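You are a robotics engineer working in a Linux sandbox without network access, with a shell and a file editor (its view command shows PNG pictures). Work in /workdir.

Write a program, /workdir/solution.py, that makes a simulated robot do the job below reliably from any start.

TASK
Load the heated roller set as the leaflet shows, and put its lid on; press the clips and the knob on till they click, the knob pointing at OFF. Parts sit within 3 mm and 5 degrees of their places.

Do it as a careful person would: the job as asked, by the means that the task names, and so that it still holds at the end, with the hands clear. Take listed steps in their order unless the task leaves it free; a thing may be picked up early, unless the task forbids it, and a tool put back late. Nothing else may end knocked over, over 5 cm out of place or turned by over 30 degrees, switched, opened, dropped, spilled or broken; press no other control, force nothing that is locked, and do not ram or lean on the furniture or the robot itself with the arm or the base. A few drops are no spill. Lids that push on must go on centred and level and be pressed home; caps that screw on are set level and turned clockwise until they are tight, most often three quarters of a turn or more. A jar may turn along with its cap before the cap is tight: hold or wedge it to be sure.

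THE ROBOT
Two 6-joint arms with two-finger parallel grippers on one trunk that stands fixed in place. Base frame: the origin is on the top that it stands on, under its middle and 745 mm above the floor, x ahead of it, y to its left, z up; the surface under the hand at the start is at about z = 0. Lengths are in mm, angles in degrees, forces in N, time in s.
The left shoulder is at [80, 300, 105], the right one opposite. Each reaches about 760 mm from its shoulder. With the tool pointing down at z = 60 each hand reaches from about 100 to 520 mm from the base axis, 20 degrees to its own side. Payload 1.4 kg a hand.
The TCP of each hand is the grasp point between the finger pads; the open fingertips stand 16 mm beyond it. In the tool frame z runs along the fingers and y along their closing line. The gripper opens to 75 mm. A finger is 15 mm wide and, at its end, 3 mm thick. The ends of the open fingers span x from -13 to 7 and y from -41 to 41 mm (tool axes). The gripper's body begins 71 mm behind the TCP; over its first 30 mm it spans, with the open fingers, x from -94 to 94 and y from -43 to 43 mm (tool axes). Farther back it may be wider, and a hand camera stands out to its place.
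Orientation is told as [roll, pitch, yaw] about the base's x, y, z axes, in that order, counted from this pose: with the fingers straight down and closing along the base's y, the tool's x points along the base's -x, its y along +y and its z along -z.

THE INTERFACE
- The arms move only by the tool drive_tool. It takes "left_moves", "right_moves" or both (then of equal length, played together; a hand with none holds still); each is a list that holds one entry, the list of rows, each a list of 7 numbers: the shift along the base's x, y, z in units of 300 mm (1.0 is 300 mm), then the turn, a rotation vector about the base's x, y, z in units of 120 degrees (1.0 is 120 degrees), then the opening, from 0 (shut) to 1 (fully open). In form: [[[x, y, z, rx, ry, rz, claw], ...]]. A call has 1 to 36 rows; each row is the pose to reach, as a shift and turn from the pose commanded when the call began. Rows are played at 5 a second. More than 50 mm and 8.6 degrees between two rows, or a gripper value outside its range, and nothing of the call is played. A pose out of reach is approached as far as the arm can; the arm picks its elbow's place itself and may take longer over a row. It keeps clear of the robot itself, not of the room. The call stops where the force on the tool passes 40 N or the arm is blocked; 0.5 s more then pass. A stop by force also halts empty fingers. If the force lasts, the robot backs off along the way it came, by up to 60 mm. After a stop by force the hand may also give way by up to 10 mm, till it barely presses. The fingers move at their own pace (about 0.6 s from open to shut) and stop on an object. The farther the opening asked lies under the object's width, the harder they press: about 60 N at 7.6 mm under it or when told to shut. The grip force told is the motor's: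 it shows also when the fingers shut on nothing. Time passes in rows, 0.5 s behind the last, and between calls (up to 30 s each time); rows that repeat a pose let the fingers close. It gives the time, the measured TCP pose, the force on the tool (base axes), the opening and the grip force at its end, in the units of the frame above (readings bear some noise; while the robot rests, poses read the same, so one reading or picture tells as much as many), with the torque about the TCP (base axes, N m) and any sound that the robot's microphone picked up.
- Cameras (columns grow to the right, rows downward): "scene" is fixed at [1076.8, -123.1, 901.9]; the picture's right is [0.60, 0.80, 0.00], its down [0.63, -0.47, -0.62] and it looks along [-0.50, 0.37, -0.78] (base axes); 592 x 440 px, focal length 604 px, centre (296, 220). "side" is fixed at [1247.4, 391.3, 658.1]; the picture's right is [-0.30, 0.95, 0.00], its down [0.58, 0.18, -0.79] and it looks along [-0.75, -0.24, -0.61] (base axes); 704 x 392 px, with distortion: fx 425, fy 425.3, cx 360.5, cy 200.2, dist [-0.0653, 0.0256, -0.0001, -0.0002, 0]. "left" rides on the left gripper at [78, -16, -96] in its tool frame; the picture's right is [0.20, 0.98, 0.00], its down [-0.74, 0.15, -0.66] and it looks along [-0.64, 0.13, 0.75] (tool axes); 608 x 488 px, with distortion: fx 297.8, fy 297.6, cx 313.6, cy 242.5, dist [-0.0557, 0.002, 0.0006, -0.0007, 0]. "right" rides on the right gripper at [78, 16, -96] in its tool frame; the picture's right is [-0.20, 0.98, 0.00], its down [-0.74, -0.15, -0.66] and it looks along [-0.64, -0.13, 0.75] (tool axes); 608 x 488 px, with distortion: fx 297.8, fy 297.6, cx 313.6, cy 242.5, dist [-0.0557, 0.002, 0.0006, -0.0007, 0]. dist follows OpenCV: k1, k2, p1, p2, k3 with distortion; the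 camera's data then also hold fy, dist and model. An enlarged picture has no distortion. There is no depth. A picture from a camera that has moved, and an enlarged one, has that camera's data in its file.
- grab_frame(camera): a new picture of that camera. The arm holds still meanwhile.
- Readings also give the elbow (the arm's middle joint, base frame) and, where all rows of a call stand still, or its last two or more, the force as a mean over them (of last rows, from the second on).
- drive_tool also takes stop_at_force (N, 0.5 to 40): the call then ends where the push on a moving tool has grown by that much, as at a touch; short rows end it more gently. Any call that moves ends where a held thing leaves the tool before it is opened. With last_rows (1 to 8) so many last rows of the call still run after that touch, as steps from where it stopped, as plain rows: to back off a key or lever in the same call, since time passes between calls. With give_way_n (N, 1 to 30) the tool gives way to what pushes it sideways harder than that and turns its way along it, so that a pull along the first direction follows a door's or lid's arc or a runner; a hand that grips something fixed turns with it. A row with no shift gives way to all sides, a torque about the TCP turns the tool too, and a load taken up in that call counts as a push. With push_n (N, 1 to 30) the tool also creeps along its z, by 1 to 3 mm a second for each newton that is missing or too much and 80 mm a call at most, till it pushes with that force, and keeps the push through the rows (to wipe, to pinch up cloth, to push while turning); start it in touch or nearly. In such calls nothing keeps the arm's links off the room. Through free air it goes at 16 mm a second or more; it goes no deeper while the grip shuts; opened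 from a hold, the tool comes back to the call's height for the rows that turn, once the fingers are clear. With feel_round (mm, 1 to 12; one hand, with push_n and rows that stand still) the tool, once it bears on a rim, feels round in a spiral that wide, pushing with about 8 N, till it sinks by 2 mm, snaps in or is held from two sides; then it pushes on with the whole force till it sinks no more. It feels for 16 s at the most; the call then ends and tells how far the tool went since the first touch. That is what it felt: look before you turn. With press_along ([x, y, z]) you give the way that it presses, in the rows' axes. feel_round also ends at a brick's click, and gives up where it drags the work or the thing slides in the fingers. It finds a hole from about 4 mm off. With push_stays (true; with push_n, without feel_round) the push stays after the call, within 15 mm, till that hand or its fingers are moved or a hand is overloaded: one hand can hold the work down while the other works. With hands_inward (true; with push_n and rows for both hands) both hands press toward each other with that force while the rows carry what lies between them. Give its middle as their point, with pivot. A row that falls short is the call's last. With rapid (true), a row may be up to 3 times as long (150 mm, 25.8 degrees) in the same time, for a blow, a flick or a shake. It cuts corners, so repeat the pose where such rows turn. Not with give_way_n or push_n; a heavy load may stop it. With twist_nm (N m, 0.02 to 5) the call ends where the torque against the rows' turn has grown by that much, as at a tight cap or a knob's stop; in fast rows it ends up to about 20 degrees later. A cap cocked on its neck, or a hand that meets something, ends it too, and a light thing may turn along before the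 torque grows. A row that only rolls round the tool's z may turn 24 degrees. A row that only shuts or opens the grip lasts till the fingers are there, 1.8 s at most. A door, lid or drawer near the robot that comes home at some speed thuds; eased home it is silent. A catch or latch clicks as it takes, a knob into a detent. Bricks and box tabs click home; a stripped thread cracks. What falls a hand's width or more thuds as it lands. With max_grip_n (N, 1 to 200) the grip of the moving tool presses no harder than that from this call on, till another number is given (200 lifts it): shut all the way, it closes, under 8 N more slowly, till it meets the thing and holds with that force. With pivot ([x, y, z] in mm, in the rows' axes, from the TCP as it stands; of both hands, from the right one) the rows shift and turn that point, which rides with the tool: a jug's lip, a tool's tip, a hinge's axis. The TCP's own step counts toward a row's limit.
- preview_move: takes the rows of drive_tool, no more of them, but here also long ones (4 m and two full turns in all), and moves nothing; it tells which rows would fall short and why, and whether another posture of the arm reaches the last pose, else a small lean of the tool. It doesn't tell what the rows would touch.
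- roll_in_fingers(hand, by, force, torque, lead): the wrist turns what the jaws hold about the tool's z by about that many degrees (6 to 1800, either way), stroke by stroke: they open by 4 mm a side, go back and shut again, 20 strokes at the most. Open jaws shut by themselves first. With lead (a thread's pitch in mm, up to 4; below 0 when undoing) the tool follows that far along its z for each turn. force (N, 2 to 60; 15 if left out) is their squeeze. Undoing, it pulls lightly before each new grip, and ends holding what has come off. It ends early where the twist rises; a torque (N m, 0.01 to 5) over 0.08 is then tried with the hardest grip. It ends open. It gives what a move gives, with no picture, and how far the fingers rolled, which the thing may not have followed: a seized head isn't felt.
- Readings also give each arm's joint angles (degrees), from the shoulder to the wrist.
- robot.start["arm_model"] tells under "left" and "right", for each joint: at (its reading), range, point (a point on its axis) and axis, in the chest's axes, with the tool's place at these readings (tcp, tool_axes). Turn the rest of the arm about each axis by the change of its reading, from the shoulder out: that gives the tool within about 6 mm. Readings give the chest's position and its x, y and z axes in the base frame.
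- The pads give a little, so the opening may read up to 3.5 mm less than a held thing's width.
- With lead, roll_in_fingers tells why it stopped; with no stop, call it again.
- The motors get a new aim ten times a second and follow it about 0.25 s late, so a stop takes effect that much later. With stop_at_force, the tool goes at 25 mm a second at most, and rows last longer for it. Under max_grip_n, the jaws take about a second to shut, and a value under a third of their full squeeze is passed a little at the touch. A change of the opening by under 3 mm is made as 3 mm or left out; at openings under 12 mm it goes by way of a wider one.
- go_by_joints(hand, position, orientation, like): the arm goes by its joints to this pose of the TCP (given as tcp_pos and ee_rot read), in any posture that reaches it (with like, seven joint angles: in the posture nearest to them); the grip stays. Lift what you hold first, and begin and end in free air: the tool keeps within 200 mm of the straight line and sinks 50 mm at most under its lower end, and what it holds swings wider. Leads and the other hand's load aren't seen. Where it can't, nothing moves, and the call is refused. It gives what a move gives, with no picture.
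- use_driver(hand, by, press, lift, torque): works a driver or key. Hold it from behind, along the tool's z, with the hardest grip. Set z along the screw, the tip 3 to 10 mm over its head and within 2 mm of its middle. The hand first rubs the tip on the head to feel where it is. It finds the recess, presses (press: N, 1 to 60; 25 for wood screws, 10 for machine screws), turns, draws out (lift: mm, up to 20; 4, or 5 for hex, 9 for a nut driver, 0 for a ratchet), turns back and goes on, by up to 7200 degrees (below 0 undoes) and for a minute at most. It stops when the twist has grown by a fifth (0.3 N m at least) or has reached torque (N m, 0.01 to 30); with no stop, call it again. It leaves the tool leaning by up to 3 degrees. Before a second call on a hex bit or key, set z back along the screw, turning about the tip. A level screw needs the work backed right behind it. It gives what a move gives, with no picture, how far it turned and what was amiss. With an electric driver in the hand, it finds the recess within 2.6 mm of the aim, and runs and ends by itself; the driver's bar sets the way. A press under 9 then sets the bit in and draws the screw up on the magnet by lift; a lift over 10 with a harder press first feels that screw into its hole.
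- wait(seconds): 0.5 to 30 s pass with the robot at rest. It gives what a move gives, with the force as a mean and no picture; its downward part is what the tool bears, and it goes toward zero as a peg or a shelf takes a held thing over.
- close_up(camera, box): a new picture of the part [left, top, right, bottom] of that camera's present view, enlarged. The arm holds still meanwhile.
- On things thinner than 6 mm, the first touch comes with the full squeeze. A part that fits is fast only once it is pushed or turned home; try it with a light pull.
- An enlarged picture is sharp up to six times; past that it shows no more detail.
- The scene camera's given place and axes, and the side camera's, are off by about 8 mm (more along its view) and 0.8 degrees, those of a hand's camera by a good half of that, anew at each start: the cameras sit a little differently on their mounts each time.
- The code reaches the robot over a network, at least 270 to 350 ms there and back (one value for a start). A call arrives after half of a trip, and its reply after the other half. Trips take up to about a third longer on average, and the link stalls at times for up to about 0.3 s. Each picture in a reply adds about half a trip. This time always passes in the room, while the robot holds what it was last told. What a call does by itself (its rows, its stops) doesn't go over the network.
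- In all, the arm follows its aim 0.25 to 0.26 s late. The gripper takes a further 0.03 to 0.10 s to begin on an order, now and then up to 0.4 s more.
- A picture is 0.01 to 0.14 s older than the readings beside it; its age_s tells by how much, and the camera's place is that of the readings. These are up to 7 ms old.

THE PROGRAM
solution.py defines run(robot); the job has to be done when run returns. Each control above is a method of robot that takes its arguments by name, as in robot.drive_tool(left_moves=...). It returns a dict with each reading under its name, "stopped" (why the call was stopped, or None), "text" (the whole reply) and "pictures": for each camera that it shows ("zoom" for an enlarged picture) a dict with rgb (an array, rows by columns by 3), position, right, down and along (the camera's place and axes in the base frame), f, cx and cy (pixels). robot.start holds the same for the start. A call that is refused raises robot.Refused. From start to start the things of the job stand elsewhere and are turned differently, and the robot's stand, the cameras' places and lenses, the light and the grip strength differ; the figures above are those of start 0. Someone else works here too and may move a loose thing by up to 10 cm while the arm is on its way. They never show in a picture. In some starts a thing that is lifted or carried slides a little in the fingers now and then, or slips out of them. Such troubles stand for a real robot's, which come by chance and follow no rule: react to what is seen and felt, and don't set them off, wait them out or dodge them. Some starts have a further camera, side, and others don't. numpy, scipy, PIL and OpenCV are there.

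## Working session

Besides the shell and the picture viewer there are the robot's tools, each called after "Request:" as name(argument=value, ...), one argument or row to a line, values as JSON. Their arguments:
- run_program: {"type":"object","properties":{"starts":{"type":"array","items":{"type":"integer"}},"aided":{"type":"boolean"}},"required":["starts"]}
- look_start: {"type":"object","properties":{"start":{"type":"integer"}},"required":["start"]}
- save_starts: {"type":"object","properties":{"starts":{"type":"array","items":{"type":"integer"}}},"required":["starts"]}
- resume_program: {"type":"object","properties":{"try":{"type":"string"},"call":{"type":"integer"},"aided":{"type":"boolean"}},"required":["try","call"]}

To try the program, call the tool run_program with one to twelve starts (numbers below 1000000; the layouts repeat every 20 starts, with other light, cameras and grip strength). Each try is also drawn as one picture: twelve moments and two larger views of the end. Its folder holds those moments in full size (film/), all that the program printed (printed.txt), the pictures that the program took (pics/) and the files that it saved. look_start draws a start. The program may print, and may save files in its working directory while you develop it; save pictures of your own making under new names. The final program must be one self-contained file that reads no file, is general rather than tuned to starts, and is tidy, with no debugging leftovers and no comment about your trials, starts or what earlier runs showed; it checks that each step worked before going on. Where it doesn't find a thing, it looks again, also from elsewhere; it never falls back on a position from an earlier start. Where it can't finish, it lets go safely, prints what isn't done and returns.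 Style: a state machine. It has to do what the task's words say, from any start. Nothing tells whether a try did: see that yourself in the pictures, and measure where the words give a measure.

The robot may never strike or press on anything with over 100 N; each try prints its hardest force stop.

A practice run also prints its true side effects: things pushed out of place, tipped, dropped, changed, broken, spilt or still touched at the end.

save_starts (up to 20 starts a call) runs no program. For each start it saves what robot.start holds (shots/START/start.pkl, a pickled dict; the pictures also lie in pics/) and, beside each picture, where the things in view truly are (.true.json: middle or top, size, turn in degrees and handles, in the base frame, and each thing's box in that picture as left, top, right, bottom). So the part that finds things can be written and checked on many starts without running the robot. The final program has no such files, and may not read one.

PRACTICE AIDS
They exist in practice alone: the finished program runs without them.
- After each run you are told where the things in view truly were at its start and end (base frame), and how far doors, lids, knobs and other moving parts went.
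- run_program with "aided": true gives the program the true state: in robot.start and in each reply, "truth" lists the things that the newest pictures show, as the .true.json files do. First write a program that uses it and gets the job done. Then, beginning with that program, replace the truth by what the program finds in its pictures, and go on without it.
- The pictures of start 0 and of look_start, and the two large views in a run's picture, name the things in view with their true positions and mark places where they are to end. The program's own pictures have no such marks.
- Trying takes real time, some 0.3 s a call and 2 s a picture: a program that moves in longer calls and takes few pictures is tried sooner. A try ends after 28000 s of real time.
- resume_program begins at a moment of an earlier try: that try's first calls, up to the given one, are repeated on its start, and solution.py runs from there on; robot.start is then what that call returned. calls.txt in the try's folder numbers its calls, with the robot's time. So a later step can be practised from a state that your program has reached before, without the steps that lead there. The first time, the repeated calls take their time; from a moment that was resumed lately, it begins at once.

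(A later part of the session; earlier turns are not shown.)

```bash
cd /workdir && cat src/p7*.py | head -420
```

```text
class Job:
    """One part to be put on its seat, which is given in the heater's axes.

    On its way there it may be used for some strokes that draw the lid nearer.
    """

    def __init__(self, make, seat, strokes=0):
        self.make, self.seat, self.strokes = make, Pose(seat), strokes
        self.name = make().name
        self.effort = self.misses = 0


class Loader:
    """The state machine. Each state is a method that returns the next one.

    find_heater -> calibrate -> search, and then for each part:
    choose -> approach -> grasp -> carry -> align -> insert -> release -> (press ->) verify.
    A part that cannot go on as it is held goes from carry to set_down and back to choose.
    The first roller goes from carry to hook and back, till the lid is in reach.
    The lid goes from choose by stretch to grasp, and ends in check_lid.
    A state that is interrupted is followed by recover.
    """

    MAX_EFFORT, TROUBLE_EFFORT = 160, 10
    # Where the camera looks for parts: x, y, heading, lean, distance.
    SPOTS = [(480, 280, -70, 10, 230), (630, 280, -55, 30, 230), (800, 180, -20, 32, 440),
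             (320, 240, -70, 0, 230), (240, 240, -90, 0, 230), (240, 110, -90, 0, 230),
             (330, 110, -70, 0, 230), (450, 40, -40, 20, 230)]

    def __init__(self, robot):
        self.pilot = Pilot(robot)
        self.arm, self.hand, self.heater = self.pilot.arm, self.pilot.hand, self.pilot.heater
        self.things = self.pilot.things
        self.jobs = ([Job(partial(Roller, size), post) for size in range(3)
                      for post in Heater.POSTS[size][::-1]]
                     + [Job(Clip, slot) for slot in Heater.SLOTS]
                     + [Job(Knob, Heater.SPINDLE), Job(Lid, Heater.LID_SEAT)])
        self.job.strokes = 6
        self.part = self.grasp_pose = None
        self.calibrated = False
        self.searches = self.spin = self.gap = 0
        self.pulls = 2

    @property
    def job(self):
        return self.jobs[0]

    @property
    def seat(self):
        return self.heater @ self.job.seat

    @property
    def offset(self):
        """Where the part is, from its seat."""
        return self.seat.local(self.part.place)

    @property
    def overreach(self):
        """By how much the seat lies farther out than the arm can put a part with ease."""
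        return norm((self.seat.place - self.pilot.kin.base)[:2]) - 664

    def loose(self, name=None):
        return [thing for thing in self.things if isinstance(thing, Part) and not thing.carrier
                and name in (None, thing.name)]

    def run(self, state):
        while self.jobs and self.job.effort < self.MAX_EFFORT:
            self.job.effort += 1
            state = self.attempt(state)
        if self.pilot.held:
            self.attempt(self.set_down)
        if self.pilot.held:
            self.attempt(self.put_down)
        self.attempt(self.withdraw)
        if self.jobs:
            print("Not done:", ", ".join(job.name for job in self.jobs))

    def attempt(self, state):
        try:
            return state()
        except (Interrupted, self.pilot.robot.Refused, ValueError, cv2.error) as trouble:
            print(f"{state.__name__}: {trouble}")
            for job in self.jobs[:1]:
                job.effort += self.TROUBLE_EFFORT
            lost = isinstance(trouble, HeaterLost) or not self.calibrated
            return self.find_heater if lost else self.recover

    # Finding things

    def find_heater(self):
        pilot, calibration = self.pilot, self.pilot.calibration
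        seated = [thing.hold.place for thing in self.things if thing.carrier is self.heater]
        filled = [[int(any(norm(post - place) < 1 for place in seated)) for post in row]
                  for row in Heater.POSTS]
        for heading, reach in ((-20, 400), (-20, 340), (5, 400), (-45, 400), (-20, 460)):
            place = pilot.kin.base + turn(2, heading) @ [reach, 0, 240 if seated else 190]
            pilot.go(Pose(place, hand_axes(heading, 22)))
            view, before = pilot.picture(), calibration.x.copy()
            score, calibration.x[calibration.HEATER] = find_heater(view, filled)
            pilot.place_view(view)
            if score > 0.15 and pilot.refit(view, 30):
                if self.heater not in self.things:
                    self.things.append(self.heater)
                return self.recover if self.calibrated else self.calibrate
            calibration.x = before
            pilot.place_view(view)
        raise HeaterLost("the heater is not to be seen")

    def calibrate(self):
        """Looks at the posts from all sides, which shows how hand and camera truly lie."""
        for x, heading, lean, distance in (
                (20, -40, 20, 260), (0, -85, 15, 240), (60, -30, 45, 280), (90, -10, 55, 230),
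                (0, 10, 25, 250), (-30, 40, 15, 230), (-70, -10, 5, 230)):
            view = self.pilot.look_at(self.heater.world([x, 0, 50]), heading, lean, distance)
            self.mind_heater(view)
        self.calibrated = True
        return self.search

    def mind_heater(self, view):
        """Looks at the heater from above if a view should have shown it and did not."""
        if view.heater_due and not view.heater_seen:
            self.check_heater()

    def check_heater(self):
        if not self.pilot.look_at(self.heater.world([10, 0, 50]), -22, 18, 260).heater_seen:
            raise HeaterLost("the heater is not where it was")

    def search(self):
        """Looks over the bench till it has seen all the parts that are still to go on."""
        spots = self.SPOTS
        if self.part:
            spots = sorted(spots, key=lambda spot: norm(self.part.place[:2] - spot[:2]))
        swing = (0, 35, -30)[self.searches % 3]
        self.searches += 1
        for x, y, heading, lean, distance in spots:
            view = self.pilot.look_at(np.array([x, y, 30]), heading + swing, lean + abs(swing) / 3,
                                      distance)
            self.review(view)
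            for job in {job.name: job for job in self.missing()}.values():
                self.discover(view, job.make, range(120, 921, 40), range(-40, 381, 40), [MAT])
            self.mind_heater(view)
            if not self.missing():
                break
        if self.job.make is Lid and self.missing():
            x, y, z = self.seat.place
            view = self.pilot.look_at(self.seat.place + 60 * Z, swing - 20, 20, 330)
            self.discover(view, Lid, [x], [y], [z, z + Roller.HEIGHT])
        if not self.loose(self.job.name):
            raise Interrupted(f"no {self.job.name} was found")
        return self.choose

    def missing(self):
        return [job for job in self.jobs
                if len(self.loose(job.name)) < sum(other.name == job.name for other in self.jobs)]

    def discover(self, view, make, *grid):
        """Adds the parts of one kind that a view shows standing near the places of a grid."""
        probe, found, tiles = make(), [], np.array(list(product(*grid)))
        reach = np.minimum(probe.RANGE, 4 * (view.place[2] - tiles[:, 2] - probe.bounds[1, 2]))
        near = norm(tiles - view.place) < reach
        for tile in tiles[near & view.shows(tiles + probe.bounds.mean(0))]:
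            if probe.hunt(view, tile, 20, probe.CELL, probe.TURN_STEP) > 0.2:
                found.append((probe.refine(view, probe.place), probe + 0))
        for _, pose in sorted(found, key=lambda item: -item[0]):
            part = make()
            part.move_to(pose)
            if all(thing.distances(part.world(part.skin)).min() > -3 for thing in self.things):
                fitting, in_sight = part.fit([view], self.things, reach=0.75 * part.CELL)
                if fitting > 0.7 and in_sight > 0.6:
                    self.things.append(part)

    def locate(self, view, part):
        """Fits a loose part; tells whether it is there, or None if it is hidden."""
        before, standing = part + 0, part.axes[2, 2] > 0.99
        if standing:
            height = MAT if part.place[2] < MAT + 6 else part.place[2]
            part.move_to(Pose([*part.place[:2], height], turn(2, bearing(part.axes[:, 0]))))
        foot = part.place
        fitting, in_sight = part.fit([view], self.things)
        if standing and fitting < 0.85 and in_sight > 0.6:
            first = part + 0
            part.refine(view, foot)
            rival = part.fit([view], self.things)
            if rival[0] > max(fitting + 0.1, 0.68) and rival[1] > 0.6:
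                return True
            part.move_to(first)
        if fitting > 0.55 and in_sight > 0.35:
            return True
        part.move_to(before)
        return False if in_sight > 0.7 and fitting < 0.35 else None

    def review(self, view):
        """Forgets the loose parts that are no longer where they were; tells whether all are."""
        gone = [part for part in self.loose() if norm(part.place - view.place) < part.RANGE - 90
                and self.locate(view, part) is False]
        for part in gone:
            self.things.remove(part)
        return not gone

    def forget(self, why):
        """Drops the part from what is known, so that it is searched for."""
        if self.part in self.things:
            self.things.remove(self.part)
        raise Interrupted(f"the {self.part.name} {why}")

    def confirm(self, view):
        """Makes sure that a view shows the part and its neighbours where they were."""
        if not self.review(view):
            raise Interrupted("things are not where they were")
        if not self.locate(view, self.part):
            self.forget("is not where it was")

    # Fetching a part

    def putting_scores(self, part):
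        """How well each of a part's grasps does at the seat, in the best of its like turns."""
        grasps, spins, _ = part.grasps()
        if self.job.strokes:
            return 30 * (abs(grasps.axes[..., 2, 2] + np.cos(np.radians(30))) < 0.02)
        before = part + 0
        part.move_to(self.seat + -200 * Z)
        scores = self.pilot.rate((self.seat + part.DEPTHS[1] * Z) @ grasps,
                                 part.HOVER + 5 - part.DEPTHS[1], part.width + part.RELEASE)
        part.move_to(before)
        alike = (spins[0][:, None] - spins[0]) % part.SYMMETRY == 0
        return np.where(alike, scores[:, None], -100).max(-1)

    def best_grasp(self, part, putting, gap=16):
        """The score and pose of the best grasp among those with a putting score."""
        grasps, _, drawbacks = part.grasps()
        usable = putting > 0
        grasps = grasps[usable]
        taking = self.pilot.rate(part @ grasps, 38, part.width + gap)
        if not (taking > 0).any():
            return 0, None
        eyes = (part @ grasps + 15 * Z).world(self.pilot.calibration.mount_place)
        hidden = np.any([shaded(other.local(eyes * 0 + part.middle), other.local(eyes),
                                other.solids, 6) for other in self.things if other is not part], 0)
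        scores = (taking > 0) * (80 + taking + (putting - drawbacks)[usable] - 10 * hidden)
        return scores.max(), grasps[scores.argmax()]

    def choose(self):
        """Picks the part and the grasp that leave most room where it lies and where it goes.

        A part that sits badly on the heater comes first.
        """
        parts = self.loose(self.job.name)
        if not parts:
            return self.search
        if self.overreach > 0 and self.pulls:
            return self.pull_heater
        parts = [part for part in parts if part.place[2] > Heater.DECK - 10] or parts
        direct = self.putting_scores(parts[0])
        for self.gap, putting in product((16, 8), (direct, np.ones_like(direct))):
            choices = [(*self.best_grasp(part, putting, self.gap), part) for part in parts]
            score, self.grasp_pose, self.part = max(choices, key=lambda choice: choice[0])
            if score:
                return self.approach
        if isinstance(self.part, Lid):
            return self.stretch
        self.forget("is out of reach")

    def approach(self):
        pilot, part, planned = self.pilot, self.part, self.part + 0
        self.arm.opening = part.width + self.gap
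        pilot.go(part @ self.grasp_pose + 38 * Z)
        self.confirm(pilot.look())
        change = planned.inverse() @ part
        if norm(change.place) > 6 or norm(spin_of(change.axes)) > 8:
            return self.choose
        if self.gap < 16:
            pilot.settle(part @ self.grasp_pose + 28 * Z, within=1, tries=3)
        pilot.slide(part @ self.grasp_pose)
        if not self.review(pilot.look()):
            raise Interrupted("things are not where they were")
        pilot.settle(part @ self.grasp_pose, within=1.3, tries=3)
        return self.grasp

    # Things that lie far

    def pull_heater(self):
        """Draws the heater a little toward the robot by the nearest post on its middle line."""
        pilot, post = self.pilot, Pose(Heater.POSTS[PINK, 0] + 34 * Z)
        self.pulls -= 1
        self.arm.opening, leans = 30, np.arange(40, 65, 4)
        grips = post @ Pose(np.zeros((len(leans), 3)), hand_axes(0, leans))
        scores = pilot.rate(self.heater @ grips, 36, self.arm.opening)
        if scores.max() < 0:
            return self.choose
        grip = grips[(scores + 0.5 * leans * (scores > 0)).argmax()]
        pilot.go(self.heater @ grip + 36 * Z)
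        self.mind_heater(pilot.look())
        pilot.slide(self.heater @ grip)
        pilot.settle(self.heater @ grip, within=1.5, tries=2)
        pilot.grip(0)
        start = self.hand.place
        try:
            pilot.drag(-min(self.overreach + 16, 35) * self.heater.axes[:, 0])
        finally:
            pilot.calibration.shift_heater(self.hand.place - start)
            pilot.grip(30)
        pilot.rise(135)
        self.check_heater()
        return self.choose

    def sight_lid(self):
        """Looks behind the heater for the lid."""
        for heading in (-15, 5, -35):
            known = self.loose(Lid.name)
            spot = known[0].middle if known else self.heater.world([275, 60, 50])
            view = self.pilot.look_at(spot, heading, 36, 380)
            if self.pilot.held:
                self.check_hold(view)
            self.review(view)
            if not self.loose(Lid.name):
                self.discover(view, Lid, *(k + np.arange(-120, 121, 40) for k in spot[:2]), [MAT])
            for lid in self.loose(Lid.name):
                if self.locate(view, lid):
                    return lid
        raise Interrupted("the lid is not to be seen")

    def plan_pinch(self, lid):
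        """The best pose for taking the lid's handle by the fingertips, and what it lacks.

        The camera then hangs low before the lid, and needs room beside the heater.
        """
        pilot = self.pilot
        lean, swing, depth = np.transpose(list(product(range(60, 87, 2), range(-25, 11, 5),
                                                       (11, 8, 5, 2))))
        axes = hand_axes(bearing(lid.place - pilot.kin.base) + swing, lean)
        poses = Pose(lid.world(Lid.NECK * Z) + (depth - Hand.TIP)[:, None] * axes[..., 2], axes)
        q, short = pilot.calibration.solve(poses)
        gone = [part for part in self.loose() if part is not lid]
        room = pilot.room(q, lid.width + 16, loaded=False, without=gone)
        lack = (np.maximum(11 - depth, 0) + 0.7 * np.maximum(40 - q[:, 2], 0)
                + np.maximum(12 - room, 0) + 100 * ((short > 0.1) | (room < 2)))
        best = (lack + 0.03 * abs(swing) + 0.03 * lean).argmin()
        print("pinch", norm((lid.place - pilot.kin.base)[:2]), self.heater.local(lid.place), lean[best], swing[best], depth[best], q[best], room[best], lack[best])
        return poses[best], lack[best]

    def plan_hook(self, lid):
        """The tool pose that lays the held roller beside the lid's handle, and the stroke.

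        The stroke goes sideways and as far inward as the slanted roller can draw the handle.
        """
        pilot, roller = self.pilot, self.part
        inward, aside, _ = self.heater.world(Lid.PARKING) - lid.place
        aside = aside if aside > max(15, -1.5 * inward) else -45
        stroke = np.array([np.clip(inward, -0.5 * abs(aside), 0), aside, 0])
        skew, slope, roll, overlap, lift = np.transpose(list(product(
            (0, 6, 12, 18), (8, 16, 24), range(0, 360, 10), (18, 12, 6), (2, 6))))
        along = turn(2, bearing(stroke) - np.sign(aside) * (skew + 90))
        feet = lid.place + (along @ np.c_[overlap, np.full(len(lift), -np.sign(aside) * 38),
                                          Lid.TOP + roller.radius + lift][..., None])[..., 0]
        poses = Pose(feet, along @ turn(1, slope - 90) @ turn(2, roll)) @ roller.hold.inverse()
        stroke += 10 * stroke / norm(stroke)
        (q, short), (end, end_short) = (pilot.calibration.solve(poses + k * stroke) for k in (0, 1))
        fine = np.flatnonzero(np.maximum(short, end_short) < 0.1)
        if not len(fine):
            return None, None
        room = np.minimum(pilot.room(q[fine], loaded=False), pilot.room(end[fine], without=[lid]))
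        scores = (np.interp(room, (0, 6, 14), (-40, -5, 0)) + 0.6 * np.minimum(q[fine, 2], 44)
                  + (0.8 * overlap - 0.3 * skew - 0.1 * slope - 0.4 * lift)[fine])
        best = fine[scores.argmax()]
        print("hook", stroke, skew[best], slope[best], overlap[best], lift[best], q[best], room[scores.argmax()])
        return (poses[best], stroke) if room[scores.argmax()] > 1 else (None, None)

    def hook(self):
        """Draws the lid into easy reach by its handle, with the held roller as a hook."""
        pilot = self.pilot
        self.job.strokes -= 1
        lid = self.sight_lid()
        lack = self.plan_pinch(lid)[1]
        pose, stroke = self.plan_hook(lid) if lack > 8 - self.job.strokes else (None, None)
        if pose is None:
            self.job.strokes = 0
            return self.carry
        pilot.go(pose + 14 * Z)
        pilot.settle(pose, self.part.hold.place, within=2.5, tries=3, height=0.7)
        print("hooked", (self.hand @ self.part.hold).place - (pose @ self.part.hold).place)
        way = stroke / norm(stroke)
        pilot.slide(pose + stroke, speed=6, push=1.6 * way - 0.9 * Z)
        print("swept", (self.hand @ self.part.hold).place - (pose @ self.part.hold).place - stroke)
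        lid.place = lid.place + stroke - 10 * way
        pilot.slide(self.hand + (5 * Z - 14 * way))
        pilot.rise(135)
        return self.carry

    def stretch(self):
        """Reaches for a far lid. If it is too far, the last roller comes off to hook it anew."""
        pilot = self.pilot
        lid = self.part = self.sight_lid()
        pose, lack = self.plan_pinch(lid)
        if lack > 50:
            roller = [thing for thing in self.things if isinstance(thing, Roller)][-1]
            self.jobs.insert(0, Job(partial(Roller, roller.colour), roller.hold.place, 4))
            roller.attach(None)
            self.jobs[1].effort += 3 * self.TROUBLE_EFFORT
            return self.choose
        self.arm.opening = lid.width + 16
        pilot.travel(pilot.calibration.solve(pose)[0] - 18 * SHOULDER + 38 * WRIST)
        self.confirm(pilot.look())
        pose, lack = self.plan_pinch(lid)
        if lack > 50:
            return self.stretch
        pilot.go(pose + 14 * Z)
        if pilot.settle(pose, Hand.TIP * Z, within=3, tries=6, height=0.8) > 6:
            raise Interrupted("the hand does not come to its place")
        print("pinched", self.hand.world(Hand.TIP * Z) - pose.world(Hand.TIP * Z))
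        return self.grasp

    # Carrying a part

    def grasp(self):
        pilot, part = self.pilot, self.part
        pilot.grip(0)
        if not part.width - 9 < self.arm.width < part.width + 4:
            raise Interrupted(f"the fingers did not close on the {part.name}")
```

```bash
cd /workdir && sed -n 420,700p src/p7*.py
```

```text
            raise Interrupted(f"the fingers did not close on the {part.name}")
        part.squeeze(self.hand)
        self.arm.payload = part.weight
        pilot.slide(self.hand + 25 * Z)
        return self.carry

    def check_hold(self, view):
        """Measures how the part lies between the fingers, taking it as unmoved if that fits."""
        part, best = self.part, 0.4
        if self.arm.width < part.width - 9:
            raise Interrupted(f"the {part.name} slipped out")
        if part.bounds[1, 2] < 40:
            view = self.pilot.picture(part.middle, 28)
        before, found = part + 0, None
        for spread, reach in (([1.5, 0.7, 1.5, 0.6, 1.2, part.TWIST], 3),
                              ([6, 1.5, 6, 1, 10, 3 * part.TWIST], 10)):
            fitting, _ = part.fit([view], self.things, np.array(spread), self.hand.axes, reach)
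            if fitting > best + 0.15:
                best, found = fitting, part + 0
            part.move_to(before)
        if found:
            part.move_to(found)
            part.attach(self.hand)
        elif not isinstance(part, Lid):
            raise Interrupted(f"the {part.name} is not between the fingers as it should be")

    def rests(self):
        """Where the part may be set down: the lid across the rollers, all else on the bench."""
        if isinstance(self.part, Lid):
            place = Heater.LID_SEAT + [0, -6, Roller.HEIGHT]
            return self.heater @ Pose([place, place], turn(2, [90, -90]))
        spots = np.array(list(product(range(215, 381, 33), range(50, 300, 33), range(0, 360, 20))))
        return Pose(spots * [1, 1, 0] + MAT * Z, turn(2, spots[:, 2]))

    def set_down(self):
        """Puts the part down near the robot, to take it anew from there."""
        pilot, part, rests = self.pilot, self.part, self.rests()
        scores = pilot.rate(rests @ part.hold.inverse() + 14 * Z, 30, part.width + 16, loaded=True)
        putting, held = self.putting_scores(part), part + 0
        for i in np.argsort(-scores)[:(scores > 0).sum()]:
            part.move_to(rests[i])
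            score = self.best_grasp(part, putting)[0]
            part.move_to(held)
            if score:
                return self.lower(rests[i])
        raise Interrupted(f"there is no room to set the {part.name} down")

    def lower(self, rest):
        pilot, part = self.pilot, self.part
        pose = rest @ part.hold.inverse()
        pilot.go(pose + 20 * Z)
        pilot.settle(pose + 10 * Z, part.hold.place, 2, 2, part.LEVER)
        pilot.slide(pose + -1 * Z, speed=6)
        self.let_go(16)
        part.move_to(Pose([*part.place[:2], rest.place[2]], turn(2, bearing(part.axes[:, 0]))))
        self.back_off()
        self.review(pilot.look_at(part.middle, bearing(part.place - pilot.kin.base), 0, 280))
        return self.choose

    def let_go(self, gap):
        if self.arm.payload:
            self.arm.payload = 0.0
            self.pilot.drive([self.arm.q])
        self.part.attach(None)
        self.pilot.grip(self.arm.width + gap + 1.5)

    def back_off(self):
        self.pilot.rise(self.part.place[2] + self.part.bounds[1, 2] + 15)

    # Putting it on

    def tool_for(self, height, spin_by=None):
        """The tool pose that holds the part upright at a height over its seat.

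        After each miss it lies a little farther aside, on a spiral.
        """
        axes = turn(2, self.spin if spin_by is None else spin_by)
        aside = 1.1 * np.sqrt(self.job.misses % 9) * turn(2, 137.5 * self.job.misses) @ X
        return self.seat @ Pose(aside + height * Z, axes) @ self.part.hold.inverse()

    def settle_at(self, height, within, tries):
        part = self.part
        return self.pilot.settle(self.tool_for(height), part.hold.place, within, tries, part.LEVER)

    def carry(self):
        pilot, part = self.pilot, self.part
        if self.job.strokes:
            return self.hook
        spins = np.arange(0, 360, part.SYMMETRY)
        scores = pilot.rate(self.tool_for(part.DEPTHS[1], spins), part.HOVER - part.DEPTHS[1],
                            part.width + part.RELEASE)
        if scores.max() < 0:
            return self.set_down
        self.spin = spins[scores.argmax()]
        if not isinstance(part, Lid):
            over = self.tool_for(part.HOVER + 16)
            back = over.axes[:, 2] * [1, 1, 0]
            pilot.go(over + -100 * back * norm(back))
            view = pilot.look()
            self.check_hold(view)
            self.mind_heater(view)
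        return self.align

    def align(self):
        pilot, part = self.pilot, self.part
        pilot.go(self.tool_for(part.HOVER))
        self.check_hold(pilot.look())
        for height in part.STOPS:
            self.settle_at(self.offset[2] - 4, 2, 2)
            pilot.slide(self.tool_for(height))
            if self.offset[2] > height + 9:
                return self.release
            self.check_hold(pilot.look())
        if self.settle_at(part.ENTRY + 3.5, 0.45 + 0.45 * part.LEVER, 5) > 2 + 2 * part.LEVER:
            raise Interrupted("the hand does not come to its place")
        return self.insert

    def insert(self):
        pilot, part = self.pilot, self.part
        self.arm.clicked = False
        heights = np.arange(part.DEPTHS[0], part.DEPTHS[1] + 1, 2.0)
        roomy = pilot.rate(self.tool_for(0) + heights[:, None] * Z, 0, part.width + part.RELEASE)
        self.settle_at(part.ENTRY - 5, 0, 1)
        pilot.slide(self.tool_for(min(heights[roomy > 0], default=heights[-1])), speed=8)
        pilot.calibration.doubt_heater(0.3)
        print("inserted", self.offset, min(heights[roomy > 0], default=heights[-1]))
        if isinstance(part, Lid):
            return self.release
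        if self.offset[2] > part.ENGAGED or norm(self.offset[:2]) > 9:
            self.job.misses += 1
            pilot.slide(self.hand + (part.HOVER - self.offset[2]) * Z)
            if self.job.misses % 3 == 0:
                self.check_heater()
                return self.carry
            return self.align
        if isinstance(part, Knob):
            self.push_home(self.hand + (1 - self.offset[2]) * Z)
        return self.release

    def push_home(self, pose):
        """Presses toward a pose, harder and harder and rocking at last, till it clicks."""
        for force, rock in ((12, 0), (22, 0), (31, 0), (38, 0), (38, 2), (38, -2), (43, 0)):
            q = self.pilot.calibration.solve(pose @ Pose(axes=turn(1, rock)))[0]
            if self.arm.clicked or self.arm.follow([q], -force * Z):
                break
            self.pilot.sync(); print('pushed', force, self.arm.force, self.hand.place - pose.place, self.arm.clicked)
        self.pilot.drive([self.arm.q])

    def release(self):
        part = self.part
        self.let_go(part.RELEASE)
        if isinstance(part, Lid):
            self.back_off()
            return self.check_lid
        part.move_to(self.seat)
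        part.attach(self.heater)
        self.back_off()
        return self.press if part.CLICKS and not self.arm.clicked else self.verify

    def press(self):
        """Takes the part anew, with the hand nearly upright, and presses it home."""
        pilot, part = self.pilot, self.part
        self.arm.opening = part.width + 6
        pilot.go(self.seat @ part.PRESS + 22 * Z)
        pilot.look()
        if not self.is_seated(pilot.picture(part.middle, 35), 6):
            return self.verify
        pose = self.seat @ part.PRESS
        pilot.settle(pose + 15 * Z, within=0.9, tries=3)
        pilot.slide(pose, speed=6)
        if self.hand.place[2] > pose.place[2] + 7:
            raise Interrupted(f"a finger landed on the {part.name}")
        pilot.grip(0)
        if abs(self.arm.width - part.width) > 5:
            raise Interrupted(f"the fingers did not close on the {part.name}")
        self.push_home(pose)
        if not self.arm.clicked:
            raise Interrupted(f"the {part.name} did not click")
        return self.release

    def is_seated(self, view, within=4):
        """Whether a view shows the part on its seat, give or take some mm."""
        part = self.part
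        part.move_to(self.seat)
        fitting, in_sight = part.fit([view], self.things, np.array([1.5, 1.5, 4, 1.5, 1.5, 3]))
        swing = norm(spin_of(self.seat.axes.T @ part.axes))
        print("seated", part.name, round(fitting, 2), round(in_sight, 2), self.offset, spin_of(self.seat.axes.T @ part.axes))
        return fitting > 0.55 and in_sight > 0.3 and abs(self.offset).max() < within and swing < 8

    def verify(self):
        """Looks whether the part sits on its seat; one that sits askew is taken anew."""
        pilot, part, views = self.pilot, self.part, []
        for heading in (None, -50, 10, -20):
            pilot.sync()
            view = pilot.look() if heading is None else pilot.look_at(part.middle, heading, 20, 180)
            views.append(pilot.picture(part.middle, 28) if isinstance(part, Knob) else view)
            if self.is_seated(views[-1], 4 if self.arm.clicked or not part.CLICKS else 6):
                return self.press if part.CLICKS and not self.arm.clicked else self.next_job
        part.attach(None)
        for rise in (0, 10, 20):
            part.move_to(self.seat + rise * Z)
            fitting, in_sight = part.fit(views[1:], self.things, np.array([5, 5, 6, 10, 10, 10]),
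                                         reach=10)
            if fitting > 0.7 and in_sight > 0.8:
                return self.choose
        self.forget("is not on its seat")

    def check_lid(self):
        """Measures from two sides how the lid sits; unless it sits well it is taken anew."""
        pilot, lid = self.pilot, self.part
        views = [pilot.look_at(self.seat.place + 50 * Z, heading, 15, 300) for heading in (-70, 20)]
        for view in views:
            self.locate(view, lid)
        fitting, _ = lid.fit(views, self.things, np.array([4, 4, 4, 2, 2, 3]))
        print("lid", fitting, self.offset, spin_of(self.seat.axes.T @ lid.axes))
        if fitting < 0.55:
            self.forget("is not where it was let go")
        if self.offset[2] > 2.2 or lid.axes[2, 2] < np.cos(np.radians(1.5)):
            return self.choose
        lid.move_to(Pose([*lid.place[:2], Heater.DECK], turn(2, bearing(lid.axes[:, 0]))))
        lid.fit(views, self.things, np.array([3, 3, 0.5, 0.15, 0.15, 2]))
        print("lid level", self.offset, spin_of(self.seat.axes.T @ lid.axes))
        if norm(self.offset[:2]) > (2 if self.job.effort < self.MAX_EFFORT / 2 else 2.8):
            return self.choose
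        return self.next_job

    def next_job(self):
        self.jobs.pop(0)
        self.part = None
        return self.choose

    # Troubles and the end

    def recover(self):
        pilot, part = self.pilot, self.part
        if pilot.held and self.arm.width > part.width - 9:
            pilot.rise(130)
            return self.carry
        if pilot.held:
            self.things.remove(part)
        self.arm.payload = 0.0
        pilot.grip(max(self.arm.opening, self.arm.width + 6))
        pilot.rise(135)
        return self.verify if part in self.things and part.carrier else self.search

    def put_down(self):
        self.pilot.sink()
        self.let_go(16)

    def withdraw(self):
        self.pilot.grip(max(self.arm.opening, self.arm.width + 6))
        self.pilot.rise(170)
        self.pilot.go(Pose(self.pilot.kin.base + [300, 0, 220], hand_axes(-10, 15)))


def run(robot):
    loader = Loader(robot)
    loader.run(loader.find_heater)
```

```bash
cd /workdir && cat src/p6*.py src/p2*.py
```

```text
class Hand(Pose):
    """The gripper's shape in tool axes, and its true pose."""

    # Sections through a finger: z, least x, greatest x, thickness.
    FINGER = np.array([[16, -5, 5, 3], [11, -9, 6, 4], [6, -13, 6.5, 5.2], [-4, -22, 8, 7.7],
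                       [-15, -31, 9.5, 10.5], [-28, -41, 11, 14], [-42, -52, 13, 17.5],
                       [-62, -90, 16, 23]])
    TIP = 16.0
    LENS, CAMERA = np.array([-0.64, 0.13, 0.75]), np.array([86, -17.5, -105])

    def finger(self, opening, side):
        return np.array([[[x, side * (opening / 2 + y), z] for y in (0, thickness)
                          for x in np.linspace(least, most, 4)]
                         for z, least, most, thickness in self.FINGER])

    def outlines(self, opening):
        """Convex bodies that hide the scene from the hand's camera."""
        fingers = [self.finger(opening, side) for side in (-1, 1)]
        body = np.array(list(product((-90, 18), (-62, 62), (-60, -90))))
        pieces = [finger[span] for finger in fingers for span in (slice(0, 4), slice(3, 8))]
        return [self.world(piece.reshape(-1, 3)) for piece in pieces + [body]]

    def spheres(self, opening):
        """Middles, radii, and how much a millimetre of room counts at each."""
        fingers = np.concatenate([self.finger(opening, side) for side in (-1, 1)], 1)
        body = product(np.linspace(-90, 12, 5), np.linspace(-40, 40, 5), (-70, -100))
        cube = np.array(list(product((-11, 0, 11), repeat=3))) @ turn(1, -40).T
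        stalk = np.linspace([-5, 0, -125], self.CAMERA, 7)
        groups = [(fingers[:5].reshape(-1, 3), 0, 4), (fingers[5:].reshape(-1, 3), 0, 1),
                  (list(body), 4, 1), (self.CAMERA + cube, 4, 1), (stalk, 7, 1),
                  ([[-44, 0, -125]], 32, 1), ([[-44, 0, -166]], 36, 1)]
        return np.array([[*middle, radius, worth] for middles, radius, worth in groups
                         for middle in middles])


class Pilot:
    """Moves the hand among the things in true poses, and looks at them."""

    ROOM_WANTED = 15.0
    JOINT_SETS = np.array(list(product((0, 1), repeat=6)))

    def __init__(self, robot):
        self.robot, self.arm, self.hand, self.heater = robot, Arm(robot), Hand(), Heater()
        self.kin = self.arm.kin
        self.calibration = Calibration(self.kin, robot.start, self.heater)
        self.bench = Thing([box((-500, 1500), (-900, 900), (-100, MAT)),
                            box((-200, 75), (-300, 300), (0, 110)), cylinder(0, 0, 55, (0, 900)),
                            cylinder(*self.kin.base[:2], 76, (0, 150))])
        self.leaflet = Thing([box((-185, 260), (-400, -120), (0, 110)),
                              box((-185, 260), (-400, -160), (110, 350))])
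        self.leaflet.attach(self.heater)
        self.things = []
        self.sync()

    @property
    def held(self):
        return [thing for thing in self.things if thing.carrier is self.hand]

    def sync(self):
        """Brings the hand and all that is carried up to date."""
        self.hand.move_to(self.calibration.tool(self.arm.q, self.arm.load()))
        for thing in self.things + [self.leaflet]:
            if thing.carrier:
                thing.move_to(thing.carrier @ thing.hold)

    def picture(self, point=None, half=0):
        """The whole view of the hand's camera, or so many mm round a point, enlarged."""
        lens = self.robot.start["pictures"]["left"]
        size = np.array(lens["rgb"].shape[1::-1])
        middle = span = size / 2
        if half:
            x, y, depth = self.calibration.camera(self.hand).local(point)
            span = span * np.clip(lens["f"] * half / depth / span[1], 0.2, 1)
            middle = np.array([lens["cx"], lens["cy"]]) + lens["f"] * np.array([x, y]) / depth
            middle = np.clip(middle, span, size - span)
        frame = np.r_[middle - span, middle + span].astype(int).tolist()
        picture = self.robot.close_up(camera="left", box=frame)["pictures"]["zoom"]
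        self.arm.q = self.arm.sharpen(self.arm.q, *self.calibration.reported_tool(picture), 0.05)
        view = View(picture, self.arm.q, self.arm.load(), self.arm.width)
        self.calibration.travel(view.q)
        self.place_view(view)
        return view

    def place_view(self, view):
        self.calibration.place_view(view)
        self.sync()
        view.mask(self.hand.outlines(view.width))

    def look(self):
        """Takes a picture and, where it shows the heater, corrects the calibration by it."""
        view, calibration = self.picture(), self.calibration
        view.heater_due = len(landmarks(self.heater, view, self.things)[0]) > 70
        view.heater_seen = calibration.update(view, self.things, widest=8)
        if view.heater_due and not view.heater_seen:
            view.heater_seen = self.refit(view, 4, farthest=10)
        self.place_view(view)
        return view

    def refit(self, view, doubt, farthest=np.inf):
        """Fits the heater anew, as if it might have shifted by some mm; tells whether it fits."""
        calibration = self.calibration
        state, cov, before = calibration.x.copy(), calibration.cov.copy(), self.heater.place
        calibration.doubt_heater(doubt)
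        fits = calibration.update(view, self.things, align_colours(calibration, view, self.things))
        fits = fits and norm(self.heater.place - before) < farthest
        if not fits:
            calibration.x, calibration.cov = state, cov
        self.place_view(view)
        return fits

    def shape(self, q, opening, loaded):
        """The spheres of the hand, the forearm and, if loaded, what is held, at joint angles."""
        spheres = self.hand.spheres(opening)
        for thing in self.held if loaded else []:
            skin = thing.hold.world(thing.skin)
            spheres = np.vstack([spheres, np.c_[skin, np.tile([0, 1.5], (len(skin), 1))]])
        tool = self.calibration.tool(q)
        middles = tool.place[:, None] + spheres[:, :3] @ np.swapaxes(tool.axes, 1, 2)
        joints, lines = self.kin.chain(q)[:2]
        motor = joints[:, 4:5] + 45 * lines[:, 4:5]
        forearm = np.linspace(joints[:, 3], joints[:, 2], 4, axis=1)
        return (np.concatenate([middles, motor, forearm], 1),
                np.r_[spheres[:, 3], 34, 42, 36, 36, 45], np.r_[spheres[:, 4], np.ones(5)])

    def room(self, q, opening=None, loaded=True, without=()):
        """How far the hand keeps from everything at each row of joint angles, 30 at the most."""
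        middles, radii, worth = self.shape(q, self.arm.width if opening is None else opening, loaded)
        shoulder, elbow = np.moveaxis(self.kin.chain(q)[0][:, None, 1:3], 2, 0)
        along = ((middles - shoulder) * (elbow - shoulder)).sum(-1) / self.kin.links[0] ** 2
        gaps = norm(middles - shoulder - np.clip(along, 0, 1)[..., None] * (elbow - shoulder)) - 35
        gaps[:, -4:] = 80
        for thing in [self.bench, self.leaflet] + self.things:
            if thing.carrier is not self.hand and thing not in without:
                local = thing.local(middles)
                outside = np.maximum(thing.bounds[0] - local, local - thing.bounds[1]).max(-1)
                near = outside < radii + 30 / worth
                gaps[near] = np.minimum(gaps[near], distances(local[near], thing.solids))
        return np.minimum(((gaps - radii) * worth).min(1), 30)

    def ease(self, q):
        """How comfortable postures are: nothing for a straight wrist and a bent elbow."""
        return -(0.05 * abs(q[..., 4] - 90) + 0.03 * abs(q[..., 5])
                 + 0.5 * np.maximum(0, 48 - q[..., 2]))

    def rate(self, poses, rise, opening, loaded=False):
        """Scores poses that the hand comes down to from a rise above; below 0 is no good."""
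        (low, short), (high, high_short) = (self.calibration.solve(poses + up * Z)
                                            for up in (0, rise))
        fine = (np.maximum(short, high_short) < 0.1) & (np.minimum(low, high)[..., 2] > 34)
        scores = np.full(fine.shape, -100.0)
        if fine.any():
            room = np.minimum(*(self.room(q[fine], opening, loaded) for q in (low, high)))
            comfort = np.minimum(self.ease(low[fine]), self.ease(high[fine]))
            scores[fine] = np.where(room > 4, np.minimum(room, 22) + 30 + comfort, room - 5)
        return scores

    def drive(self, rows, push=0 * Z, learn=False):
        stopped = self.arm.follow(rows, push, learn)
        self.sync()
        if stopped:
            raise Interrupted(f"the arm was stopped: {stopped}")

    def raised(self, q, level):
        """A path up from q, till the hand and what it holds are above a level.

        It is straight, unless that is out of reach; then the arm rises by its shoulder.
        """
        middles, radii, _ = self.shape(q[None], self.arm.width, True)
        rises = np.linspace(0, max(0, level - (middles[0, :, 2] - radii).min()), 8)[:, None]
        path = self.calibration.solve(self.calibration.tool(q) + rises * Z)[0]
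        return path if path[-1, 2] > 26 else q - rises / 10 * SHOULDER

    def rise(self, level, speed=14):
        self.drive(self.arm.paced(self.raised(self.arm.q, level), speed))

    def is_clear(self, path):
        """Whether a path has the room wanted, or gains it quickly from its ends."""
        room = self.room(path)
        gone = np.r_[0, np.cumsum(norm(np.diff(self.kin.pose(path)[0], axis=0)))]
        wanted = np.minimum(np.minimum(room[0] + 0.4 * gone, room[-1] + 0.4 * (gone[-1] - gone)),
                            self.ROOM_WANTED)
        return (room > wanted - 1).all()

    def travel(self, goal):
        """Goes to joint angles: up as far as needed, across, and down."""
        if not self.arm.aim_known:
            self.rise(135)
            self.arm.anchor(self.arm.q)
        home = self.calibration.solve(Pose(self.kin.base + [310, -70, 250], hand_axes(-13, 35)))[0]
        for by_home, level in product((0, 1), (0, 65, 95, 135, 175)):
            up, down = self.raised(self.arm.q, level), self.raised(goal, level)[::-1]
            stops = [up[-1]] + [home] * by_home + [down[0]]
            across = np.vstack([np.linspace(a, b, int(abs(b - a).max() / 3) + 3)
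                                for a, b in zip(stops, stops[1:])])
            upright = all(self.room(leg).min() > min(self.room(leg[[end]])[0], 5) - 2
                          for leg, end in ((up, 0), (down, -1)))
            if upright and self.is_clear(across):
                rows = [self.arm.paced(leg, speed, ease=True)
                        for leg, speed in ((up, 25), (across, 40), (down, 22))
                        if abs(leg[-1] - leg[0]).max() > 0.3]
                return self.drive(np.vstack(rows + [goal]), learn=not self.arm.payload)
        raise Interrupted("there is no clear way")

    def go(self, pose):
        self.travel(self.calibration.solve(pose)[0])

    def slide(self, pose, speed=12, push=0 * Z):
        """Goes straight to a pose."""
        now, shares = self.calibration.tool(self.arm.q), np.linspace(0, 1, 8)[:, None]
        swings = Rotation.from_rotvec(shares * spin_of(pose.axes @ now.axes.T), degrees=True)
        line = Pose(now.place + shares * (pose.place - now.place), swings.as_matrix() @ now.axes)
        self.drive(self.arm.paced(self.calibration.solve(line)[0], speed, ease=True), push)

    def settle(self, pose, point=0 * Z, within=0.6, tries=5, lever=0.35, height=0.35):
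        """Brings a point on the tool to its place for a pose, by as few joints as will do.

        Gives by how much it is still off.
        """
        care = np.array([1, 1, height, 0.35, 0.35, lever])

        def miss(now):
            return care * np.r_[pose.world(point) - now.world(point),
                                spin_of(pose.axes @ now.axes.T)]

        for left in range(tries, -1, -1):
            off = norm(miss(self.hand)[[0, 1, 2, 5]])
            if off < within or not left:
                return off
            now = self.calibration.tool(self.arm.q)
            true = self.arm.q + self.calibration.joint_error(self.kin.weight(self.arm.q))
            moves = care[:, None] * self.kin.jacobian(true, now.world(point))
            moves = moves * self.JOINT_SETS[:, None]
            back = np.swapaxes(moves, 1, 2)
            steps = np.linalg.solve(back @ moves + 0.1 * np.eye(6), back @ miss(now)[:, None])
            scatter = norm(norm(back) * self.arm.SCATTER)
            costs = (norm(miss(now) - (moves @ steps)[..., 0]) ** 2 + 0.3 * scatter ** 2
                     + 0.1 * norm(steps[..., 0]) ** 2)
            self.drive([self.arm.q + steps[costs[1:].argmin() + 1, :, 0]], learn=tries > 1)

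    def drag(self, shift):
        """Draws what the fingers hold over the bench, pulling as hard as it takes."""
        start, way, force = self.hand + 0, shift / norm(shift), 9.0
        for _ in range(16):
            gone = (self.hand.place - start.place) @ way
            step = min(10, norm(shift) - gone)
            if step < 2.5 or force > 26:
                break
            self.slide(start + (gone + step) * way, speed=4, push=force * way)
            force += 0.3 * (gone + step - (self.hand.place - start.place) @ way)
        self.drive([self.arm.q])

    def sink(self):
        """Goes down till what is held rests on something."""
        start = self.hand + 0
        for depth in range(10, int(start.place[2]), 10):
            self.slide(start + -depth * Z, speed=6)
            if self.hand.place[2] > start.place[2] - depth + 7:
                break

    def grip(self, opening):
        self.arm.grip(opening)
        self.sync()

    def look_at(self, target, heading, lean, distance=230):
        """Looks at a point, as nearly from a heading, lean and distance as reach and room allow."""
        changes = np.array(list(product(range(-60, 61, 15), range(-24, 41, 8), (-40, 0, 40, 90))))
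        axes = hand_axes(heading + changes[:, 0], lean + changes[:, 1])
        sight = turn(1, 20) @ self.hand.LENS
        spots = self.calibration.mount_place + (distance + changes[:, 2:]) * sight
        q, short = self.calibration.solve(Pose(target - (axes @ spots[..., None])[..., 0], axes))
        order = [i for i in np.argsort(norm(changes / [20, 8, 45])) if short[i] < 0.1]
        for first in range(0, len(order), 30):
            batch = q[order[first:first + 30]]
            roomy = batch[self.room(batch) > 22]
            if len(roomy):
                self.travel(roomy[0])
                break
        return self.look()


class Interrupted(Exception):
    """A step did not go as planned; the state machine decides what comes next."""


class HeaterLost(Interrupted):
    """The heater is not where it was."""


class Arm:
    """Drives the soft joints, adding to each aim what friction will take off it.

    All joint angles here are readings, not true angles.
    """

    STIFFNESS = np.radians([80, 80, 80, 10, 10, 10])
    FRICTION = np.array([[0.6, 0.25, 0.05, 1.0, 1.1, 0.8], [0.6, 0.75, 0.5, 1.0, 1.1, 0.8]])
    FRICTION_PER_LOAD = np.array([0, 0.13, 0.15, 0.2, 0.2, 0.2])
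    SCATTER = np.array([0.07, 0.2, 0.35, 0.25, 0.12, 0.13])
    LAG_ROWS = np.array([0.3, 0.3, 0.3, 0.7, 0.7, 0.7])
    MAX_OPENING = 75.0

    def __init__(self, robot):
        self.robot = robot
        self.kin = Kinematics(robot.start)
        self.friction = self.FRICTION.copy()
        self.opening, self.payload = self.MAX_OPENING, 0.0
        self.clicked = False
        self.read(robot.start)
        self.aim = self.q
        self.aim_known = False

    def read(self, reply):
        self.width = reply["left_gripper_width"]
        self.force = np.array(reply["left_contact_force"])
        self.reply = reply
        self.clicked |= any(word in str(reply.get("heard")) for word in ("snap", "click"))
        rough = np.array(reply["left_joint angles"])[self.kin.USED]
        self.q = self.sharpen(rough, reply["left_tcp_pos"], self.kin.pose(rough)[1], 1.0)

    def sharpen(self, q, place, axes, trust):
        """Joint angles near q that fit a reported tool pose."""
        for _ in range(2):
            now, now_axes = self.kin.pose(q)
            scale = np.repeat([0.3, 1 / trust], 3)
            jacobian = self.kin.jacobian(q) * scale[:, None]
            miss = np.r_[place - now, spin_of(axes @ now_axes.T)] * scale
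            q = q + np.linalg.solve(jacobian.T @ jacobian + 0.3 * np.eye(6), jacobian.T @ miss)
        return q

    def strides(self, path, shift):
        """The length of each step of a joint path in rows that shift the tool so far at most."""
        places, axes = self.kin.pose(path)
        swings = norm(spin_of(axes[1:] @ np.swapaxes(axes[:-1], 1, 2)))
        return np.maximum(norm(np.diff(places, axis=0)) / shift, swings / 7.2)

    def send(self, aims):
        """Plays joint aims as rows; returns why the arm was stopped, if it was."""
        rows = [self.aim]
        for aim in np.clip(aims, *self.kin.limits.T):
            parts = int(10.6 * self.strides(np.linspace(rows[-1], aim, 13), 42).max()) + 1
            rows += list(np.linspace(rows[-1], aim, parts + 1)[1:])
        for first in range(1, len(rows), 36):
            chunk = np.array(rows[first:first + 36])
            origin, origin_axes = self.kin.pose(self.aim)
            places, axes = self.kin.pose(chunk)
            table = np.c_[(places - origin) / 300, spin_of(axes @ origin_axes.T) / 120,
                          np.full(len(chunk), self.opening / self.MAX_OPENING)]
            self.read(self.robot.drive_tool(left_moves=[table.tolist()]))
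            self.aim = chunk[-1]
            if self.reply["stopped"] or "out of reach" in self.reply["text"]:
                self.aim, self.aim_known = self.q, False
                return self.reply["stopped"] or "a pose was out of reach"
        return None

    def anchor(self, q):
        """Goes to q by an absolute order, after which the aim is known again."""
        place, axes = self.kin.pose(q)
        angles = Rotation.from_matrix(axes @ turn(1, 180)).as_euler("xyz", degrees=True)
        self.read(self.robot.go_by_joints(hand="left", position=place.tolist(),
                                          orientation=angles.tolist()))
        self.aim, self.aim_known = q, True

    def load(self):
        """The torque that the arm's weight and the motors leave on each joint's friction."""
        return self.kin.weight(self.q) - self.STIFFNESS * (self.aim - self.q)

    def offsets(self, q, ways, push):
        """What to add to the aim for joints to slide their ways (0: to rest) and to push."""
        grown = self.FRICTION_PER_LOAD * abs(self.kin.weight(q))
        rising, falling = self.friction[0] + grown, self.friction[1] + grown
        points, lines, place, _ = self.kin.chain(q)
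        torque = np.cross(lines, place[..., None, :] - points) @ (push + self.payload * Z) / 1000
        return (rising - falling) / 2 + ways * (rising + falling) / 2 + torque / self.STIFFNESS

    def follow(self, path, push=0 * Z, learn=False):
        """Follows joint angles, one row each, and comes to rest with the joints unstrained.

        In free air it may learn from how far each joint fell short.
        """
        path = np.vstack([self.q, path])
        steps = np.diff(path, axis=0)
        way, run, ways = np.zeros(6), np.zeros(6), []
        for step in steps:
            run = np.where(step * run > 0, run + step, step)
            way = np.where(abs(run) > 0.05, np.sign(run), way)
            ways.append(way)
        leads = self.LAG_ROWS * (steps[1:] + steps[:-1]) / 2
        rows = np.vstack([path[0], path[1:-1] + leads, [path[-1]] * 4])
        ways = np.array([ways[0], *ways, way, way, 0 * way])
        stopped = self.send(rows + self.offsets(rows, ways, push))
        if learn and not stopped:
            joints = np.flatnonzero(abs(run) > (0.05 if len(steps) == 1 else 1))
            short = np.clip((path[-1] - self.q) * way, -0.6, 0.6)
            stuck = (self.q - path[0]) * way < 0.04
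            gain = np.where(stuck, 1, 0.35 if len(steps) == 1 else 0.15)
            self.friction[(way[joints] < 0).astype(int), joints] += (gain * short)[joints]
            self.friction = np.clip(self.friction, self.FRICTION - 0.7, self.FRICTION + 0.9)
        return stopped

    def paced(self, path, speed, ease=False):
        """Resamples a dense joint path into rows, at a tool speed in mm a row."""
        total = np.r_[0, np.cumsum(self.strides(path, speed) + 1e-6)]
        shares = np.ones(int(np.ceil(total[-1] + ease)))
        if ease:
            shares[-2:] = [0.65, 0.3][-len(shares):]
        marks = np.cumsum(shares) / shares.sum() * total[-1]
        return np.stack([np.interp(marks, total, joint) for joint in path.T], -1)

    def grip(self, opening):
        self.opening = float(np.clip(opening, 0, self.MAX_OPENING))
        self.send([self.aim])
```

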